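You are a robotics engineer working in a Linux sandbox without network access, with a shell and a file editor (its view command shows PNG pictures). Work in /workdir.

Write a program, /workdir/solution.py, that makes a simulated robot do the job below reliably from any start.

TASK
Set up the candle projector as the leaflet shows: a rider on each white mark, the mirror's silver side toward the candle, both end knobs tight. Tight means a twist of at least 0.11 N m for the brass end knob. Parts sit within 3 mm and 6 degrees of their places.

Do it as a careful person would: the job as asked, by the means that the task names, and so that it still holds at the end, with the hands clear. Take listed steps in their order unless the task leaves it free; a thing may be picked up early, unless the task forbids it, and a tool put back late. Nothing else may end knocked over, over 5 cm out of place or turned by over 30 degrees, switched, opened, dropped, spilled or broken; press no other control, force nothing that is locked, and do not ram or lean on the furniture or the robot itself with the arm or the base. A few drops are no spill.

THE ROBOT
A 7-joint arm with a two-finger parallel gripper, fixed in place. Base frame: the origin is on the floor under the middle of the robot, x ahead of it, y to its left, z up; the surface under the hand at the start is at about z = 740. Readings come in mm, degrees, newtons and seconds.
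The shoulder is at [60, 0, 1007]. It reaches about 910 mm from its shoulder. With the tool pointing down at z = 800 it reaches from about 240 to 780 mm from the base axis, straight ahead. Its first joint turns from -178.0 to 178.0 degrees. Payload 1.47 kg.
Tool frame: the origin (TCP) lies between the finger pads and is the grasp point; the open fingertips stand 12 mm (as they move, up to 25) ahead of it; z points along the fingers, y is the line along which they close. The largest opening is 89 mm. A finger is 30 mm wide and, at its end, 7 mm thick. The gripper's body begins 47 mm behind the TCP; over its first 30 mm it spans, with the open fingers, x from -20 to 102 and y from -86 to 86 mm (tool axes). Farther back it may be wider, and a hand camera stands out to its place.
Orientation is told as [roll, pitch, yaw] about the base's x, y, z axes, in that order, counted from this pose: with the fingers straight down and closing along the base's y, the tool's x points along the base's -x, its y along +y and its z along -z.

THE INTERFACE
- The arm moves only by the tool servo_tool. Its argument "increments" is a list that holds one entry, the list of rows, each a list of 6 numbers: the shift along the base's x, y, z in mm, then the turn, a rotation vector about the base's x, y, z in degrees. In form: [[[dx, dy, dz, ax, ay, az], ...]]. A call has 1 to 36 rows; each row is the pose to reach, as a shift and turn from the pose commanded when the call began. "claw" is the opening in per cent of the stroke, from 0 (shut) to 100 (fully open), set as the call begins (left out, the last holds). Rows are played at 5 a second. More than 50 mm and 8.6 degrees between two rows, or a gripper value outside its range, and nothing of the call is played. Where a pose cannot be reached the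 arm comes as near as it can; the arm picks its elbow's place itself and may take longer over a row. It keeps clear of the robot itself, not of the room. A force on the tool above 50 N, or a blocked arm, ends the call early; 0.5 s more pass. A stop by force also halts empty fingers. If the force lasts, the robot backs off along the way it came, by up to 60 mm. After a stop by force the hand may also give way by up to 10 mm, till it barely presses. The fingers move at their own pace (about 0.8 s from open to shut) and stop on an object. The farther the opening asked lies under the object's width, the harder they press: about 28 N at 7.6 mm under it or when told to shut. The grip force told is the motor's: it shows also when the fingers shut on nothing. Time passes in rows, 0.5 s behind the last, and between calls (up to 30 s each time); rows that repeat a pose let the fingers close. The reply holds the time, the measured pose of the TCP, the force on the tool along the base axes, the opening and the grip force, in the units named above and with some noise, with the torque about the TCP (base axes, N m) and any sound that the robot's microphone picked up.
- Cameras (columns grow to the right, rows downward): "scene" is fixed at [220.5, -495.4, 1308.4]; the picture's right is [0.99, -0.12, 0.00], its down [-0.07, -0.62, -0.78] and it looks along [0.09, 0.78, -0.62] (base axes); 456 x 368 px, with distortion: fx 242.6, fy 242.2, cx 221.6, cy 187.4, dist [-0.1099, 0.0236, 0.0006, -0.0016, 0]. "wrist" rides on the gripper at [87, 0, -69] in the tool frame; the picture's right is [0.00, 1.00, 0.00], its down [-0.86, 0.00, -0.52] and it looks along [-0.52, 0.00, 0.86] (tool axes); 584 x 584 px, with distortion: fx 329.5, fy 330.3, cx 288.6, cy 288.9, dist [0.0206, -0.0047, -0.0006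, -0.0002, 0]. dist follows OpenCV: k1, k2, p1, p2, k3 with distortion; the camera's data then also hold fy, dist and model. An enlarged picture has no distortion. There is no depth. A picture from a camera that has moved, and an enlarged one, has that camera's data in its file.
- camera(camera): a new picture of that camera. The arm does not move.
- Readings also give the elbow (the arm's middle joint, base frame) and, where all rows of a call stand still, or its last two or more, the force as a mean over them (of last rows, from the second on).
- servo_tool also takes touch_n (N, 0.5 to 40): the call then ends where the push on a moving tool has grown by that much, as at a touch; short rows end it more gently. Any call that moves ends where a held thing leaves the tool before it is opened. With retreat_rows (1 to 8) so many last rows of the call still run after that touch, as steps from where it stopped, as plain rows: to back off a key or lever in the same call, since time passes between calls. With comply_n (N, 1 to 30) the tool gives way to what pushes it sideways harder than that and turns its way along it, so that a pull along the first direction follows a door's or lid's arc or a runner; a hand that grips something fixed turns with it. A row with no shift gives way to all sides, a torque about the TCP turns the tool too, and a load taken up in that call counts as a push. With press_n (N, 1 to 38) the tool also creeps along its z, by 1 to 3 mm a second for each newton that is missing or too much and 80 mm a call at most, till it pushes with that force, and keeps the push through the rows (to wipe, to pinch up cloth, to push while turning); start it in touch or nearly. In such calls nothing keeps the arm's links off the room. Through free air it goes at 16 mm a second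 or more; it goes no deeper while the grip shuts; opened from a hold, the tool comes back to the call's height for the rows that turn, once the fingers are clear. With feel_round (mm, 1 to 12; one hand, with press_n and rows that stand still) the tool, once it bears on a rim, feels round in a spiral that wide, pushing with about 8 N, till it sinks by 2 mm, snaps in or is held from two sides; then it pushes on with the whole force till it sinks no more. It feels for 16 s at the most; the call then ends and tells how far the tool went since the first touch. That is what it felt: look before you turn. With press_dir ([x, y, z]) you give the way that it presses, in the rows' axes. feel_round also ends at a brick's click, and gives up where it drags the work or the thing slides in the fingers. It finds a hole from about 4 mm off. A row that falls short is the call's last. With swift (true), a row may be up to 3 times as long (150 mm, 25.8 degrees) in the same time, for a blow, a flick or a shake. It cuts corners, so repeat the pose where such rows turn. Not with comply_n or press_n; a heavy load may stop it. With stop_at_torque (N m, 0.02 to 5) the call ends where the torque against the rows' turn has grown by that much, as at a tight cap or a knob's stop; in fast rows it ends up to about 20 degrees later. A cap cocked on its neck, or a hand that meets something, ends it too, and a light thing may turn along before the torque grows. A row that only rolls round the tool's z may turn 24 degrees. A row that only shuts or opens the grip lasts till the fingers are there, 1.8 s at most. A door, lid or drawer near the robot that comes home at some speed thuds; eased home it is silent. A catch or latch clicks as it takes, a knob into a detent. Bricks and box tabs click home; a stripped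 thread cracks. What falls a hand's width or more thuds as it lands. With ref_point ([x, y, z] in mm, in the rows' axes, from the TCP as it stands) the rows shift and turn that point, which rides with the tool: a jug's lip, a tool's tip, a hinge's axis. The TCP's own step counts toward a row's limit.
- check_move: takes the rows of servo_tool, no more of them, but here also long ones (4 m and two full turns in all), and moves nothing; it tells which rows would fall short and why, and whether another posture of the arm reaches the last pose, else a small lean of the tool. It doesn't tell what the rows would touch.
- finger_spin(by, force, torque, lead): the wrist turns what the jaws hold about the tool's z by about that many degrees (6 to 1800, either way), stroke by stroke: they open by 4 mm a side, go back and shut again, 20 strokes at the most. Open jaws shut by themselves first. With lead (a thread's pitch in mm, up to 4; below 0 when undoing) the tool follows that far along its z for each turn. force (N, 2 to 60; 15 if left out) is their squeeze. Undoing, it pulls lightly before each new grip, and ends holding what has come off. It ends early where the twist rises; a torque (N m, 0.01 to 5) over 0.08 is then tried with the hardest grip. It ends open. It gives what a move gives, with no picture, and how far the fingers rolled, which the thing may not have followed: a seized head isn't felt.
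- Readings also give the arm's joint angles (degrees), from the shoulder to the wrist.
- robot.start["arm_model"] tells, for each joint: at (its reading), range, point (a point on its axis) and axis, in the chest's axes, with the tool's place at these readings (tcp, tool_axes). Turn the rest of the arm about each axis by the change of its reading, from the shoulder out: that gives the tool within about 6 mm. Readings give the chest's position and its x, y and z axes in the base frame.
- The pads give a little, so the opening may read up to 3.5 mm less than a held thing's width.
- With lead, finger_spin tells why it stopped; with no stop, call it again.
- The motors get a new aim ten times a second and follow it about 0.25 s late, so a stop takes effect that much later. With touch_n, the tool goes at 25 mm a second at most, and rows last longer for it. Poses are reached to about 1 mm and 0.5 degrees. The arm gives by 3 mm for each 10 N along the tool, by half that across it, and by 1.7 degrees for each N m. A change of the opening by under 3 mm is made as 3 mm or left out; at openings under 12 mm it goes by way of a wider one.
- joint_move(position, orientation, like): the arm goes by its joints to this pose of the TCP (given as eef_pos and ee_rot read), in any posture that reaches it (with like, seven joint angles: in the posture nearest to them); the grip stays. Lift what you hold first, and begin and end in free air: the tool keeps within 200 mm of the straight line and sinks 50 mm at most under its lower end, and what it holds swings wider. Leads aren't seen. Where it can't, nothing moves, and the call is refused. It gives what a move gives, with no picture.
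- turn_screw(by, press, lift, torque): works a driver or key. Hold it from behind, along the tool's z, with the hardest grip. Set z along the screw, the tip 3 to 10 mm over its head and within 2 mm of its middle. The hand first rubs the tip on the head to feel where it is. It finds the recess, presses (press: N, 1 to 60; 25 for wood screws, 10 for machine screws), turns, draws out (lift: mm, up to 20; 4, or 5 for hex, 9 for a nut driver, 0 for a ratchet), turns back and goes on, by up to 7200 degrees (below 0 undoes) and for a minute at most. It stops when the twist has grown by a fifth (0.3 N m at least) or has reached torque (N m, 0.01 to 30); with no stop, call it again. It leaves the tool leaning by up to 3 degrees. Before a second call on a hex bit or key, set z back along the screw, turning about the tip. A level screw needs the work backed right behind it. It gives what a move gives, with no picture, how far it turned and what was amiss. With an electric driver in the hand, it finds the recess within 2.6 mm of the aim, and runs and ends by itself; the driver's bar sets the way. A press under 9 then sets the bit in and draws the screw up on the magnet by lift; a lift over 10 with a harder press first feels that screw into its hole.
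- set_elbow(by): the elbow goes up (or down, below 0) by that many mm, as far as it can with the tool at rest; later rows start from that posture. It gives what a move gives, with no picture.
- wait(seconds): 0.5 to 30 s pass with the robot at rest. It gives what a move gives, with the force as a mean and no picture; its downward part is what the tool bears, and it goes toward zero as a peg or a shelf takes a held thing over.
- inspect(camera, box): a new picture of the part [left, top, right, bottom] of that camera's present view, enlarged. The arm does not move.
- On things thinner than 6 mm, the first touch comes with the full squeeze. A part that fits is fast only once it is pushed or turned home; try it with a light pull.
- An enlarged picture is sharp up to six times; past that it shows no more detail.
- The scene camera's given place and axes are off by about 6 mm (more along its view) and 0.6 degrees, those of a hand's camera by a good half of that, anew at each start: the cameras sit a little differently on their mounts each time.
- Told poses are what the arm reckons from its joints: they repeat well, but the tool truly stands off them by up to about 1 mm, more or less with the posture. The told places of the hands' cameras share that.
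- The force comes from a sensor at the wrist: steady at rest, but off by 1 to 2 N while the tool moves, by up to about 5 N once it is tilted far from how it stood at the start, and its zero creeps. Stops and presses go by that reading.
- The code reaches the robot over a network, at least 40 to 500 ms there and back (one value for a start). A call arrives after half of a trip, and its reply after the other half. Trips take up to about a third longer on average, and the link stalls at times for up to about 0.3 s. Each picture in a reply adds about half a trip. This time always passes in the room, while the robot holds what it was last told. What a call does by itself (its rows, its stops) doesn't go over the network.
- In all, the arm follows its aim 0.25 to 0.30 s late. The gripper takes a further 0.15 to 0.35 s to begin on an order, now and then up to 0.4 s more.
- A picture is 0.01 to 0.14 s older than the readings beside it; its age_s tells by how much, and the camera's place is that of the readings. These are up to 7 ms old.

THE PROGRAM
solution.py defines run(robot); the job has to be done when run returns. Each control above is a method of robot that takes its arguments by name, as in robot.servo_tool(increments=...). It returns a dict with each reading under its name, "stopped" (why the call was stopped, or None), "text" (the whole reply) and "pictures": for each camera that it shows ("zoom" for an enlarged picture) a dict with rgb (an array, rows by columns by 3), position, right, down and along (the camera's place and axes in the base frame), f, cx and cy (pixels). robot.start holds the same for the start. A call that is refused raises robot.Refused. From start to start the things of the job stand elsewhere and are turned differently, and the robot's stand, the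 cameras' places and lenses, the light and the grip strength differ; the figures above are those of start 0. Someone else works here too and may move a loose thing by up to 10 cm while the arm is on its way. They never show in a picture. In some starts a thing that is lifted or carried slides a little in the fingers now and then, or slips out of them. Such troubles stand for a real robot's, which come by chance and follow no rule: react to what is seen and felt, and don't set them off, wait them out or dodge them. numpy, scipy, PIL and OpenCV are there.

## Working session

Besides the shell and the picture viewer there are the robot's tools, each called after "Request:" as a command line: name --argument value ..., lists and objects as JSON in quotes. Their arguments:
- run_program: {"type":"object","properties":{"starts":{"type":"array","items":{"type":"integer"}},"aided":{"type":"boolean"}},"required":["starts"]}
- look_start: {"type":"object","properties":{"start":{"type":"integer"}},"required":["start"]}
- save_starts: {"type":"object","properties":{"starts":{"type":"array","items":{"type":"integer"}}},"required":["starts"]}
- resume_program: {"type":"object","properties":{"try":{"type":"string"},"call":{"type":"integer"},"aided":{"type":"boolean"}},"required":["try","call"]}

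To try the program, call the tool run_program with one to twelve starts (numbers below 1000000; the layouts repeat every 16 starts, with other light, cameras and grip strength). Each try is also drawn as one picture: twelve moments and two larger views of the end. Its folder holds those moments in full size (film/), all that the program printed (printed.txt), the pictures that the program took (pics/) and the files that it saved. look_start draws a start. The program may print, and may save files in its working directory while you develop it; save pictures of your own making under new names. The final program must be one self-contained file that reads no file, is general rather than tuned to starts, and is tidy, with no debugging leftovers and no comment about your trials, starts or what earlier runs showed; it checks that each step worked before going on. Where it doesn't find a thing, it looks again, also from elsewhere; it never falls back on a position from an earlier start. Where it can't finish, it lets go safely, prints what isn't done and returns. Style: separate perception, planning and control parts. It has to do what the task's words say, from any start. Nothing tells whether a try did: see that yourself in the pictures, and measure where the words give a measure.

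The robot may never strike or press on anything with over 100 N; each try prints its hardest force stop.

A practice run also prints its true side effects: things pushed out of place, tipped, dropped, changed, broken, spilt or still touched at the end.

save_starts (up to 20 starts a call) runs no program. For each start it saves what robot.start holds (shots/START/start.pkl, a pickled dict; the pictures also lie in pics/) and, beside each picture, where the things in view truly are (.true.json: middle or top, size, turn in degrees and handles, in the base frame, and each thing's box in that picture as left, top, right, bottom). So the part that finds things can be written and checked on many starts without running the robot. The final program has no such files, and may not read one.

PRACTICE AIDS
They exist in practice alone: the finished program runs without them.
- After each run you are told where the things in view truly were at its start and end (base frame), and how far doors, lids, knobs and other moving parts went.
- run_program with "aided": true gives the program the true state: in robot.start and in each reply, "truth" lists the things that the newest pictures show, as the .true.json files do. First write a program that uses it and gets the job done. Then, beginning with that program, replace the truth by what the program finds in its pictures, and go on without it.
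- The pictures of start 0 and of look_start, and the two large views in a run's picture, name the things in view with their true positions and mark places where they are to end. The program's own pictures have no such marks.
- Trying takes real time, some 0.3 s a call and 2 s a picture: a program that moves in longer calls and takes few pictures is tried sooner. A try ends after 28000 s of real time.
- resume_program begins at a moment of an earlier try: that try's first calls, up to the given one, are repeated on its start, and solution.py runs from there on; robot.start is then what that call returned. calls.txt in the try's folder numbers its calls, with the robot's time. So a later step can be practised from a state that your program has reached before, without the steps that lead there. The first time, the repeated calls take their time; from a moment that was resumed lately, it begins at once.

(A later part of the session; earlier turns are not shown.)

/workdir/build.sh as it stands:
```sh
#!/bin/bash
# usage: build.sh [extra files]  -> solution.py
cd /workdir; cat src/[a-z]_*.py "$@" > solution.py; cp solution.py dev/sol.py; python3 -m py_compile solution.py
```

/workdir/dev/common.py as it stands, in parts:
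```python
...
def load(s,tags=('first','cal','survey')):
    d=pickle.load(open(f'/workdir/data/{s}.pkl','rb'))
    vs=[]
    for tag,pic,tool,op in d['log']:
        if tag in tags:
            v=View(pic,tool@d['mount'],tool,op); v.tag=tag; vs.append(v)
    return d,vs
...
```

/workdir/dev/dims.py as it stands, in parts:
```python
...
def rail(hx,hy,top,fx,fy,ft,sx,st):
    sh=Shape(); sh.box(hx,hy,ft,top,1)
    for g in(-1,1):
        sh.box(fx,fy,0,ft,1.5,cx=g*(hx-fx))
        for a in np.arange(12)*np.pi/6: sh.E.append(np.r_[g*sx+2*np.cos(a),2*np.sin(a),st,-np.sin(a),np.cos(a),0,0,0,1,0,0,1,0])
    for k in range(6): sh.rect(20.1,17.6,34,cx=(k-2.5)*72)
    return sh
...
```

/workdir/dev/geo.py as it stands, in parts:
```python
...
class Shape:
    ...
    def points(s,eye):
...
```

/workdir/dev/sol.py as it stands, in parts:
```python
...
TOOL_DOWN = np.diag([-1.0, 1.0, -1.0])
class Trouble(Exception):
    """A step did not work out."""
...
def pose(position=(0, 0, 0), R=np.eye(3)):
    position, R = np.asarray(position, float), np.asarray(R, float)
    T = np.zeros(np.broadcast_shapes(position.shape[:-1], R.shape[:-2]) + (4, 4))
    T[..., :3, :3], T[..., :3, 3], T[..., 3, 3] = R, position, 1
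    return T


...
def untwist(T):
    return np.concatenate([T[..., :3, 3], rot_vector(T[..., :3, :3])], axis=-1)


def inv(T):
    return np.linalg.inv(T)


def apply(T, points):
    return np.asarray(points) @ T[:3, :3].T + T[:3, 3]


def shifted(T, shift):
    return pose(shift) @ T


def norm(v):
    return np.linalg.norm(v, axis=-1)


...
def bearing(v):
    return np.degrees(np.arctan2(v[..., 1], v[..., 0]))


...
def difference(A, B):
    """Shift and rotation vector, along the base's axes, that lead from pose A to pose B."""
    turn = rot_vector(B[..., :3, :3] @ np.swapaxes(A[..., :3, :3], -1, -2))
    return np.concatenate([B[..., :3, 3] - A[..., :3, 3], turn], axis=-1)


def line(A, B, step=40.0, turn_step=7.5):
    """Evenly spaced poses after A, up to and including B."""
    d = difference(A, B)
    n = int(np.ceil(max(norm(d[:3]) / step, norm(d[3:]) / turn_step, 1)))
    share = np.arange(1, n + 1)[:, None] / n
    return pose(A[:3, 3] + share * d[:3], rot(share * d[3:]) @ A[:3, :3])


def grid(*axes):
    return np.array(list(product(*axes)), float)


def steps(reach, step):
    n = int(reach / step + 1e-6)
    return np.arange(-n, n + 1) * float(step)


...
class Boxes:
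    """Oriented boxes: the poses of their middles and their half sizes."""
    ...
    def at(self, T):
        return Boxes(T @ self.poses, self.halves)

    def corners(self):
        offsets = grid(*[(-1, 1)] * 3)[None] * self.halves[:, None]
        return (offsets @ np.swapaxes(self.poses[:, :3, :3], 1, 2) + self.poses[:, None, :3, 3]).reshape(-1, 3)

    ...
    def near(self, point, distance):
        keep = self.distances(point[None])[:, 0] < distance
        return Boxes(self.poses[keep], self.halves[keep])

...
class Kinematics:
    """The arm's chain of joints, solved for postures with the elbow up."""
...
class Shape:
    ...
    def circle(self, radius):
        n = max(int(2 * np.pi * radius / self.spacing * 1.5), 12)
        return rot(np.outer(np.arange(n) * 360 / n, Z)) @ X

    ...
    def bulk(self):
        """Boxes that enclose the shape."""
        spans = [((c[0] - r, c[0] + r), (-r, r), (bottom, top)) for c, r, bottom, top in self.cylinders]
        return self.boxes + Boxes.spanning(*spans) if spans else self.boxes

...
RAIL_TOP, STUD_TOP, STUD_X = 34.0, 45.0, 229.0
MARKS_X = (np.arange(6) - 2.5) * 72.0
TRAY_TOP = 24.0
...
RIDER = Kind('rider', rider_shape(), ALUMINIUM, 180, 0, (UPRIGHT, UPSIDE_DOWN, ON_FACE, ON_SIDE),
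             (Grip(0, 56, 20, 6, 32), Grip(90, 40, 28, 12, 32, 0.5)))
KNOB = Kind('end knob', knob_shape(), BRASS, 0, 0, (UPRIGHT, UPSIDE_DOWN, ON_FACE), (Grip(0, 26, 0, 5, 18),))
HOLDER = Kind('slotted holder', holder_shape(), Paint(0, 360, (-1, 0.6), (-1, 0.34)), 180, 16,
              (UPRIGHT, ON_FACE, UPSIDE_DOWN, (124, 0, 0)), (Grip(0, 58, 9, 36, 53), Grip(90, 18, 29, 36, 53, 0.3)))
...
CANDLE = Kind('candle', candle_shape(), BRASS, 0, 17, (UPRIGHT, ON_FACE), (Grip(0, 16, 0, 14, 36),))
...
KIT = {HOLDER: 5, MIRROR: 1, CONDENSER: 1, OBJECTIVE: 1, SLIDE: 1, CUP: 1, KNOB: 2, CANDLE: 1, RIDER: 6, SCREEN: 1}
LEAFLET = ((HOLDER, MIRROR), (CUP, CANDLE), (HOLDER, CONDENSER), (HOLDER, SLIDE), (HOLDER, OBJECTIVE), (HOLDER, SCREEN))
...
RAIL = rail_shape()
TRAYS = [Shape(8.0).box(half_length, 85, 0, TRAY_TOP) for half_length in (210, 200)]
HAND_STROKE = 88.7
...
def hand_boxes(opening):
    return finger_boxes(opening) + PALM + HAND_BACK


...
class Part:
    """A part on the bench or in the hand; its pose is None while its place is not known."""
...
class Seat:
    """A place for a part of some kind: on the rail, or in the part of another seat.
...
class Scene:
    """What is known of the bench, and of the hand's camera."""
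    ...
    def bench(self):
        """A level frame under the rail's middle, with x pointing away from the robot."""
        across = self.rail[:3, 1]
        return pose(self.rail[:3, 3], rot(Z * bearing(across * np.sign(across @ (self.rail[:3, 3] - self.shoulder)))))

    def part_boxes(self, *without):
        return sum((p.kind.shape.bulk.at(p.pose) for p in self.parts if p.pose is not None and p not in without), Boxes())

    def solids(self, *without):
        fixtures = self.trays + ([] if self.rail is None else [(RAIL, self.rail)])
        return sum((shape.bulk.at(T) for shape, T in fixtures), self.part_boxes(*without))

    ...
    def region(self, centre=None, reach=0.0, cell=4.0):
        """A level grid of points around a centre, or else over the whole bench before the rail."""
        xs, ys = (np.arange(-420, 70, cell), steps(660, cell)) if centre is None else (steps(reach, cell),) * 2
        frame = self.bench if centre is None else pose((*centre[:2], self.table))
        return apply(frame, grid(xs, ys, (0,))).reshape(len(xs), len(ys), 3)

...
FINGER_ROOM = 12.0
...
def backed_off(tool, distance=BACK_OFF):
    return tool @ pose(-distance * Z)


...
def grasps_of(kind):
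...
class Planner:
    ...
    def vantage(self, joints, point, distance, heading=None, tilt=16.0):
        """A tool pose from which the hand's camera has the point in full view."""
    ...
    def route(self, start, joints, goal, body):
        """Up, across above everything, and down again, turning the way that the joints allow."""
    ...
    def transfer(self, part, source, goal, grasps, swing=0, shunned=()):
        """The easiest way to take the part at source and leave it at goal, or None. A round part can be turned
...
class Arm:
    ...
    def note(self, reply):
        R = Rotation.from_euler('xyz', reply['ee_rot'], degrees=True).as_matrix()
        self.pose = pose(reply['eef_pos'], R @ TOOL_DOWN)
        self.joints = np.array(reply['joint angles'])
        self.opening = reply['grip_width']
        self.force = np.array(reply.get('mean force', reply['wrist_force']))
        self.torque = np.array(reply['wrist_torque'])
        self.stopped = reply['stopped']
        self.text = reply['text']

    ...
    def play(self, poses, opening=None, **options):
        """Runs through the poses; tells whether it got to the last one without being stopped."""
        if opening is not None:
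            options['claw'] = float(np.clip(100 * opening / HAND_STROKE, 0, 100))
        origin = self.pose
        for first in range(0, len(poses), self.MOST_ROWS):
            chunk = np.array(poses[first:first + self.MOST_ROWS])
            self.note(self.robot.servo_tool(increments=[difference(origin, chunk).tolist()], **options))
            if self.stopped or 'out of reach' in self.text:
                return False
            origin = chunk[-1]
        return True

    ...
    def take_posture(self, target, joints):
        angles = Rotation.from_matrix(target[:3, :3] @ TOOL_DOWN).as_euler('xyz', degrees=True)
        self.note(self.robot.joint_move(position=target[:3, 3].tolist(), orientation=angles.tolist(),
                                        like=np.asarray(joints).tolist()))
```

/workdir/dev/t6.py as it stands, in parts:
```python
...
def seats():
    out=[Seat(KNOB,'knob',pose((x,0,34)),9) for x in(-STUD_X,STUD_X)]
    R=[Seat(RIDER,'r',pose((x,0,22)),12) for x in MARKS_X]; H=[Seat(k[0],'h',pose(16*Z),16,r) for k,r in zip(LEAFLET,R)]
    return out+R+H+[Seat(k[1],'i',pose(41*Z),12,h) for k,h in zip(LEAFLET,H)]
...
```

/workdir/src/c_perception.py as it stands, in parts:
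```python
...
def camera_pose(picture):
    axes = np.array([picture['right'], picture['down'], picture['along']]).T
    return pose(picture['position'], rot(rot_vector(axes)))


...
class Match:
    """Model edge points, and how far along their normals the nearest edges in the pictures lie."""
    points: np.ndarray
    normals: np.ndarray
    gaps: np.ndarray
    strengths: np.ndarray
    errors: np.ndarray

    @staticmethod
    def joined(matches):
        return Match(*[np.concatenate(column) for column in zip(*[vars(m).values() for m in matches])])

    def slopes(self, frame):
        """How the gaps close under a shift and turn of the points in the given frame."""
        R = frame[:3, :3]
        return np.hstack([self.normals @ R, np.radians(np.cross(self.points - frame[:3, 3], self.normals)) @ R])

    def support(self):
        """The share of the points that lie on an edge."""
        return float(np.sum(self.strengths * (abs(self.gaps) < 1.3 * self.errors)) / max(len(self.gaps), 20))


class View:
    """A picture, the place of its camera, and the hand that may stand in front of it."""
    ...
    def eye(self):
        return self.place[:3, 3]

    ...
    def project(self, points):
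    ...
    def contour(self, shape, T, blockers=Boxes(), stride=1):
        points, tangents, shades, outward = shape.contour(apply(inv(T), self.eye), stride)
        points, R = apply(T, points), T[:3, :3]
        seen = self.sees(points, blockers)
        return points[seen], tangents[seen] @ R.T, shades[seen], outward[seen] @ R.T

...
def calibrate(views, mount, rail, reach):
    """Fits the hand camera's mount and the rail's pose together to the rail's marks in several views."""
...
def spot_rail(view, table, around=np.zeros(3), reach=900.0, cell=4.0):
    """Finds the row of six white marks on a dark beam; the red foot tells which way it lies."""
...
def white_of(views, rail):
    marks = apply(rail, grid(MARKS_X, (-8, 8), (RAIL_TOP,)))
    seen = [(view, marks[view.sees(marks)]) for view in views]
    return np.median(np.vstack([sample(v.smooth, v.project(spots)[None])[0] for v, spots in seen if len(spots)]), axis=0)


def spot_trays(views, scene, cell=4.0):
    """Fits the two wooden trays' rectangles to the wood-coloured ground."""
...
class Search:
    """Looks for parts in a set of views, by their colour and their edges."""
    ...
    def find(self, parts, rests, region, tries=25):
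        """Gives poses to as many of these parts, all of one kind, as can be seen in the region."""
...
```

```bash
cd /workdir && grep -h -o "stopped in row[^]]*" runs/009_start0/printed.txt | sort | uniq | head -3; grep -h -o "stopped: the twist[^]]*" runs/009_start0/printed.txt | head -2
cat > src/e_control.py <<'EOF'


# ======================================================================================
# Control
# ======================================================================================

class Arm:
    """Moves the arm and the fingers, and keeps their last readings."""
    MOST_ROWS = 36

    def __init__(self, robot):
        self.robot = robot
        self.note(robot.start)

    def note(self, reply):
        R = Rotation.from_euler('xyz', reply['ee_rot'], degrees=True).as_matrix()
        self.pose = pose(reply['eef_pos'], R @ TOOL_DOWN)
        self.joints = np.array(reply['joint angles'])
        self.opening = reply['grip_width']
        self.force = np.array(reply.get('mean force', reply['wrist_force']))
        self.torque = np.array(reply['wrist_torque'])
        self.stopped = reply['stopped']
        self.short = 'out of reach' in reply['text']

    def rest(self, seconds=0.5):
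        self.note(self.robot.wait(seconds=seconds))

    def play(self, poses, opening=None, **options):
        """Runs through the poses; tells whether it got to the last one without being stopped."""
        if opening is not None:
            options['claw'] = float(np.clip(100 * opening / HAND_STROKE, 0, 100))
        origin = self.pose
        for first in range(0, len(poses), self.MOST_ROWS):
            chunk = np.array(poses[first:first + self.MOST_ROWS])
            self.note(self.robot.servo_tool(increments=[difference(origin, chunk).tolist()], **options))
            if self.stopped or self.short:
                return False
            origin = chunk[-1]
        return True

    def move(self, target, step=40.0, **options):
        return self.play(line(self.pose, target, step), **options)

    def settle(self, target, tolerance=0.25):
        for _ in range(4):
            if not self.move(target, 8):
                return False
            miss = difference(self.pose, target)
            if norm(miss[:3]) < tolerance and norm(miss[3:]) < tolerance:
                break
        return True

    def grip(self, opening):
        self.play([self.pose] * 2, opening)

    def take_posture(self, target, joints):
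        angles = Rotation.from_matrix(target[:3, :3] @ TOOL_DOWN).as_euler('xyz', degrees=True)
        try:
            self.note(self.robot.joint_move(position=target[:3, 3].tolist(), orientation=angles.tolist(),
                                            like=np.asarray(joints).tolist()))
        except self.robot.Refused:
            return False
        return not self.stopped


class Camera:
    """Takes pictures with the hand's camera."""

    def __init__(self, robot, arm, scene):
        self.robot, self.arm, self.scene = robot, arm, scene

    def view(self, picture):
        return View(picture, self.arm.pose @ self.scene.mount, self.arm.pose, self.arm.opening, self.scene.white)

    def wide(self):
        self.arm.rest()
        return self.view(self.robot.camera(camera='wrist')['pictures']['wrist'])

    def close(self, points, margin=10.0):
        """An enlarged picture of the points."""
        self.arm.rest()
        whole = self.view(self.robot.start['pictures']['wrist'])
        pixels = np.clip(whole.project(points), 0, whole.size)
        low, high = pixels.min(0), pixels.max(0)
        half = np.clip((high - low).max() / 2 + margin * whole.focus[0] / norm(points - whole.eye).mean(),
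                       50, whole.size.min() / 2)
        middle = np.clip((low + high) / 2, half, whole.size - half)
        box = [int(edge) for edge in (*middle - half, *middle + half)]
        return self.view(self.robot.inspect(camera='wrist', box=box)['pictures']['zoom'])
EOF
cat > src/f_job.py <<'EOF'


# ======================================================================================
# The job
# ======================================================================================

def seats_of_leaflet():
    """All seats in the order in which they are filled."""
    knobs = [Seat(KNOB, f'the knob at the {end} foot', pose((x, 0, RAIL_TOP)), 9)
             for end, x in (('red', -STUD_X), ('black', STUD_X))]
    riders = [Seat(RIDER, f'the rider on mark {n + 1}', pose((x, 0, RAIL_TOP - 12)), 12) for n, x in enumerate(MARKS_X)]
    holders = [Seat(kind, f'the {kind.name} on mark {n + 1}', pose(16 * Z), 16, rider)
               for n, ((kind, _), rider) in enumerate(zip(LEAFLET, riders))]
    inserts = [Seat(kind, f'the {kind.name}', pose((40 if kind is CANDLE else 41) * Z), 12, holder)
               for (_, kind), holder in zip(LEAFLET, holders)]
    return knobs + riders + holders + inserts


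class Job:
    def __init__(self, robot):
        self.robot, self.arm, self.kinematics = robot, Arm(robot), Kinematics(robot.start)
        mount = inv(self.arm.pose) @ camera_pose(robot.start['pictures']['wrist'])
        self.scene = Scene(740.0, mount, self.kinematics.shoulder)
        self.planner, self.camera = Planner(self.kinematics, self.scene), Camera(robot, self.arm, self.scene)
        self.seats = seats_of_leaflet()

    def travel(self, goal, opening=HAND_STROKE):
        arm, body = self.arm, hand_boxes(HAND_STROKE)
        leap = self.planner.leap(arm.pose, arm.joints, goal, body)
        if leap and abs(leap[2] - arm.joints).max() > 12:
            if arm.move(leap[0]) and arm.take_posture(leap[1], leap[2]) and arm.move(goal, opening=opening):
                return
        if not arm.play(self.planner.route(arm.pose, arm.joints, goal, body), opening):
            raise Trouble('the arm did not get where it was sent')

    def look(self, point, distance, heading=None, tilt=16.0):
        self.travel(self.planner.vantage(self.arm.joints, point, distance, heading, tilt))
        return self.camera.wide()

    def survey(self):
        scene = self.scene
        picture = self.robot.start['pictures']['scene']
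        scene.rail = spot_rail(View(picture, camera_pose(picture)), scene.table)
        outward = bearing(scene.bench[:3, 0])
        first = self.look(apply(scene.rail, RAIL_TOP * Z), 330, outward, 20)
        scene.rail = spot_rail(first, scene.table, scene.rail[:3, 3], 300)
        nearest = apply(scene.rail, (np.clip(apply(inv(scene.rail), scene.shoulder)[0], -100, 100), 0, RAIL_TOP))
        close = []
        for side, tilt in ((90, 30), (90, 0), (90, -20), (-90, -20), (-90, 0), (-90, 30)):
            close.append(self.look(nearest, 220, outward + side, tilt))
            scene.mount, scene.rail, _ = calibrate([first] + close, scene.mount, scene.rail, 14 if len(close) < 5 else 4)
        wide = [first]
        for depth, way in ((-90, 1), (-270, -1)):
            for along in steps(450, 225) * way:
                wide.append(self.look(apply(scene.bench, (depth, along, TRAY_TOP)), 300))
        scene.mount, scene.rail, _ = calibrate(wide + close, scene.mount, scene.rail, 3)
        scene.table, scene.white = scene.rail[2, 3], white_of(wide + close, scene.rail)
        for view in wide:
            view.white = scene.white
        scene.trays = spot_trays(wide, scene)
        search = Search(scene, wide)
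        for kind, count in KIT.items():
            parts = [Part(kind) for _ in range(count)]
            scene.parts += parts
            search.find(parts, kind.rests[:2 if kind in (HOLDER, CANDLE) else 1], scene.region())

    def examine(self, part, slack=(4, 4, 0.7, 1, 1, 8)):
        shape = part.kind.shape
        view = self.camera.close(shape.bulk.at(part.pose).corners())
        part.pose, support = fit(shape, part.pose, [view], slack, 3.0, self.scene.solids(part).near(part.middle, 150))
        return support

    def take(self, part, plan):
        arm = self.arm
        part.pose = plan.source
        self.travel(backed_off(part.pose @ plan.grasp), plan.width + FINGER_ROOM)
        self.examine(part)
        tool = part.pose @ plan.grasp
        arm.settle(backed_off(tool, 35))
        if not arm.move(tool, 5, touch_n=4):
            raise Trouble('the fingers met something')
        arm.settle(tool)
        arm.grip(0)
        if not -4.5 < arm.opening - plan.width < 2.5:
            raise Trouble('the fingers closed on something else')
        held = inv(tool) @ part.pose
        held[:3, 3] += (inv(arm.pose) @ tool)[:3, 3] * (1, 0, 1)
        arm.move(shifted(arm.pose, 30 * Z), 6)
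        return held

    def align(self, part, seat, held):
        """Measures the part in the hand and the seat below it in one picture."""
        scene, shape, arm = self.scene, part.kind.shape, self.arm
        under = seat.under and seat.under.part
        around = apply(scene.goal(seat), grid((-30, 30), (-30, 30), (seat.depth,)))
        view = self.camera.close(np.vstack([shape.bulk.at(arm.pose @ held).corners(), around]), 6)
        T, _ = fit(shape, arm.pose @ held, [view], (2, 0.5, 2, 0.5, 3, 0.5), 2.0, Boxes(), arm.pose[:3, :3])
        part.pose = T
        if under:
            under.pose, _ = fit(under.kind.shape, under.pose, [view], (2, 2, 0.4, 0.5, 0.5, 2), 2.0,
                                scene.solids(under).near(under.middle, 150))
        else:
            middle = apply(scene.rail, RAIL.middle)
            scene.rail, _ = fit(RAIL, scene.rail, [view], (2, 2, 0.4, 0.1, 0.05, 0.3), 2.0, scene.part_boxes(), scene.rail[:3, :3])
        return inv(arm.pose) @ T

    def put(self, part, seat, plan, held):
        scene, arm = self.scene, self.arm
        variant = inv(scene.goal(seat)) @ plan.goal

        def tool_at(height):
            return shifted(scene.goal(seat) @ variant, height * Z) @ inv(held)
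        part.pose = None
        body = hand_boxes(plan.width) + part.kind.shape.bulk.at(held)
        if not arm.play(self.planner.route(arm.pose, arm.joints, tool_at(seat.depth + 14), body)):
            raise Trouble('the carry was cut short')
        held = self.align(part, seat, held)
        arm.settle(tool_at(seat.depth + 4))
        held = self.align(part, seat, held)
        arm.settle(tool_at(seat.depth + 3))
        for attempt in range(3):
            arm.move(tool_at(-2.5), 1.5, touch_n=4)
            left = (arm.pose[2, 3] - tool_at(0)[2, 3])
            report('insert', seat.name, left, difference(arm.pose, tool_at(left)), arm.force)
            if left < 2 or part.kind is KNOB:
                break
        if part.kind is KNOB:
            return
        arm.grip(plan.width + FINGER_ROOM)
        arm.move(backed_off(arm.pose), 10)
        part.pose, part.fitted, seat.part = scene.goal(seat) @ variant, True, part
        self.examine(part, (3, 3, 1, 1, 1, 4))
        report('placed', seat.name, untwist(inv(scene.goal(seat) @ variant) @ part.pose))

    def fill(self, seat):
        goal = self.scene.goal(seat)
        parts = [p for p in self.scene.parts if p.kind is seat.kind and not p.fitted and p.pose is not None]
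        part = min(parts, key=lambda p: 1000 * round(p.pose[2, 2]) + norm(p.middle - goal[:3, 3]))
        plan = self.planner.transfer(part, part.pose, goal, grasps_of(part.kind), 3 * (part.kind is KNOB))
        self.put(part, seat, plan, self.take(part, plan))
EOF
sed -i '/self.log.append/d' src/c_perception.py
cat > tmp/dbg.py <<'EOF'

import pickle, time as _time, traceback
np.set_printoptions(suppress=True,precision=2,linewidth=200)
_F=[None]; _N=[0]; _T=[0.0]
def report(*a):
    if _F[0] is None: _F[0]=open('log.txt','w')
    print(f'[{_N[0]} {_T[0]:.0f}s]',*[np.round(x,2) if isinstance(x,(float,np.floating)) else x for x in a],file=_F[0],flush=True)
class Spy:
    def __init__(s,r): s.r=r; s.start=r.start; s.Refused=r.Refused; s.F=open('arm.txt','w')
    def __getattr__(s,name):
        def call(**k):
            try: rep=getattr(s.r,name)(**k)
            except s.r.Refused as e:
                print('REFUSED',name,e,file=s.F,flush=True); raise
            _N[0]+=1
            if 'eef_pos' in rep:
                _T[0]=rep['time']
                extra=[l for l in rep['text'].split('\n') if not l.startswith(('time','eef','ee_rot','wrist_','grip','joint','elbow','chest','mean'))]
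                o={a:b for a,b in k.items() if a not in('increments','position','orientation','like')}
                inc=k.get('increments')
                print(_N[0],name[:5],(len(inc[0]),np.round(inc[0][-1],1).tolist()) if inc else '',{a:np.round(b,1).tolist() for a,b in o.items()} or '',rep['eef_pos'],rep['ee_rot'],'F',rep['wrist_force'],'T',rep['wrist_torque'],'w',rep['grip_width'],'q',np.round(rep['joint angles']).astype(int).tolist(),extra or '',file=s.F,flush=True)
            return rep
        return call
def _draw(v,items):
    im=np.ascontiguousarray(v.rgb[...,::-1])
    for sh,T,bl,col in items:
        for u in v.project(v.contour(sh,T,bl)[0]): cv2.circle(im,tuple((u*16).astype(int)),14,col,-1,cv2.LINE_AA,4)
    return im
_fit=fit; _last=[None,[]]; _rec=[]
def _name(shape): return next((k.name for k in KIT if k.shape is shape),'rail')
def fit(shape,T,views,slack,reach=3.0,blockers=Boxes(),axes=np.eye(3)):
    R,s=_fit(shape,T,views,slack,reach,blockers,axes)
    v=views[0]
    if len(views)==1 and not v.distortion.any():
        if _last[0] is not v: _last[:]=[v,[]]
        _last[1].append((shape,R,blockers,(255,0,255) if not _last[1] else (0,255,0)))
        cv2.imwrite(f'z{_N[0]:04d}.jpg',_draw(v,_last[1]))
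        d=np.r_[(apply(R,shape.middle)-apply(T,shape.middle))@axes,difference(T,R)[3:]@axes]
        report('   fit',_name(shape),f'{s:.2f}',d)
        _rec.append((_N[0],_name(shape),T,R,dict(rgb=v.rgb,f=v.focus[0],fy=v.focus[1],cx=v.centre[0],cy=v.centre[1]),v.place,v.tool,v.hand.poses,v.hand.halves,v.white,slack,blockers.poses,blockers.halves,axes))
    return R,s
def dump_scene(job,f='scene.pkl'):
    sc=job.scene
    pickle.dump((sc.table,sc.mount,sc.white,sc.rail,[(TRAYS.index(a),b) for a,b in sc.trays],[(p.kind.name,p.pose,p.fitted) for p in sc.parts],[None if s.part is None else sc.parts.index(s.part) for s in job.seats]),open(f,'wb'))
def load_scene(job,f):
    sc=job.scene; N={k.name:k for k in KIT}
    sc.table,sc.mount,sc.white,sc.rail,tr,ps,se=pickle.load(open(f,'rb'))
    sc.trays=[(TRAYS[i],T) for i,T in tr]; sc.parts=[Part(N[n],T,f) for n,T,f in ps]
    for s,i in zip(job.seats,se): s.part=None if i is None else sc.parts[i]
EOF
cat > tmp/r1.py <<'EOF'
def run(robot):
    job=Job(Spy(robot))
    try:
        job.survey(); dump_scene(job); report('survey',[p.kind.name for p in job.scene.parts if p.pose is None],untwist(job.scene.rail))
        for seat in job.seats[2:]:
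            report('==',seat.name); job.fill(seat)
    except Exception:
        report(traceback.format_exc()); print(traceback.format_exc()[-600:])
    pickle.dump(_rec,open('fits.pkl','wb'))
EOF
./build.sh tmp/dbg.py tmp/r1.py
```

```text
stopped in row 10: the force on the tool changed by as much as was asked; the commanded pose now lies on the row's line, as far along as the tool got"
stopped in row 11: the force on the tool changed by as much as was asked; the commanded pose now lies on the row's line, as far along as the tool got"
stopped in row 4: the force on the tool changed by as much as was asked; the commanded pose now lies on the row's line, as far along as the tool got"
stopped: the twist at the wrist rose to the torque asked for'
stopped: the twist at the wrist rose to the torque asked for'
```

Request:
run_program --starts '[0]'

```text
start 0: the program ran to its end; ended at 213 s after 168 calls; force stops 0; side effects: none; picture: runs/015_start0/film.png
truly, at the start (base frame, mm): optical rail middle [608.0, 134.0, 762.0], turned -90.0 degrees; rail rider middle [481.0, 498.0, 780.0], turned -90.0 degrees; rail rider middle [481.0, 428.0, 780.0], turned -90.0 degrees; rail rider middle [481.0, 358.0, 780.0], turned -90.0 degrees; rail rider middle [481.0, 288.0, 780.0], turned -90.0 degrees; rail rider middle [481.0, 218.0, 780.0], turned -90.0 degrees; rail rider middle [481.0, 148.0, 780.0], turned -90.0 degrees; brass candle holder middle [394.0, 263.0, 774.0], turned -90.0 degrees; beeswax stub middle [367.0, 105.0, 761.0], turned 80.0 degrees; slotted holder middle [333.0, 6.0, 766.0], turned -29.0 degrees; blue-backed mirror middle [483.0, -207.0, 781.0], turned -90.0 degrees; slotted holder middle [397.0, -47.0, 774.0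], turned -90.0 degrees; green-framed condenser middle [483.0, 33.0, 781.0], turned -90.0 degrees; slotted holder middle [314.0, -108.0, 766.0], turned 98.0 degrees; arrow transparency middle [483.0, -287.0, 781.0], turned -90.0 degrees; slotted holder middle [397.0, -207.0, 774.0], turned -90.0 degrees
truly, at the end (base frame, mm): optical rail middle [608.0, 134.0, 762.0], turned -90.0 degrees; rail rider middle [481.0, 498.0, 780.0], turned -90.0 degrees; rail rider middle [481.0, 428.0, 780.0], turned -90.0 degrees; rail rider middle [481.0, 358.0, 780.0], turned -90.0 degrees; rail rider middle [608.0, 314.0, 778.0], turned -90.0 degrees; rail rider middle [608.0, 242.0, 778.0], turned -90.0 degrees; rail rider middle [482.0, 214.0, 780.0], turned -89.0 degrees; brass candle holder middle [394.0, 263.0, 774.0], turned -90.0 degrees; beeswax stub middle [367.0, 105.0, 761.0], turned 80.0 degrees; slotted holder middle [333.0, 6.0, 766.0], turned -29.0 degrees; blue-backed mirror middle [483.0, -207.0, 781.0], turned -90.0 degrees; slotted holder middle [397.0, -47.0, 774.0], turned -90.0 degrees; green-framed condenser middle [483.0, 33.0, 781.0], turned -90.0 degrees; slotted holder middle [314.0, -108.0, 766.0], turned 98.0 degrees; arrow transparency middle [483.0, -287.0, 781.0], turned -90.0 degrees; slotted holder middle [397.0, -207.0, 774.0], turned -90.0 degrees
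Traceback (most recent call last):
  File "solution.py", line 1474, in run
    report('==',seat.name); job.fill(seat)
                            ~~~~~~~~^^^^^^
  File "solution.py", line 1419, in fill
    self.put(part, seat, plan, self.take(part, plan))
                               ~~~~~~~~~^^^^^^^^^^^^
  File "solution.py", line 1364, in take
    raise Trouble('the fingers closed on something else')
<run_path>.Trouble: the fingers closed on something else
```

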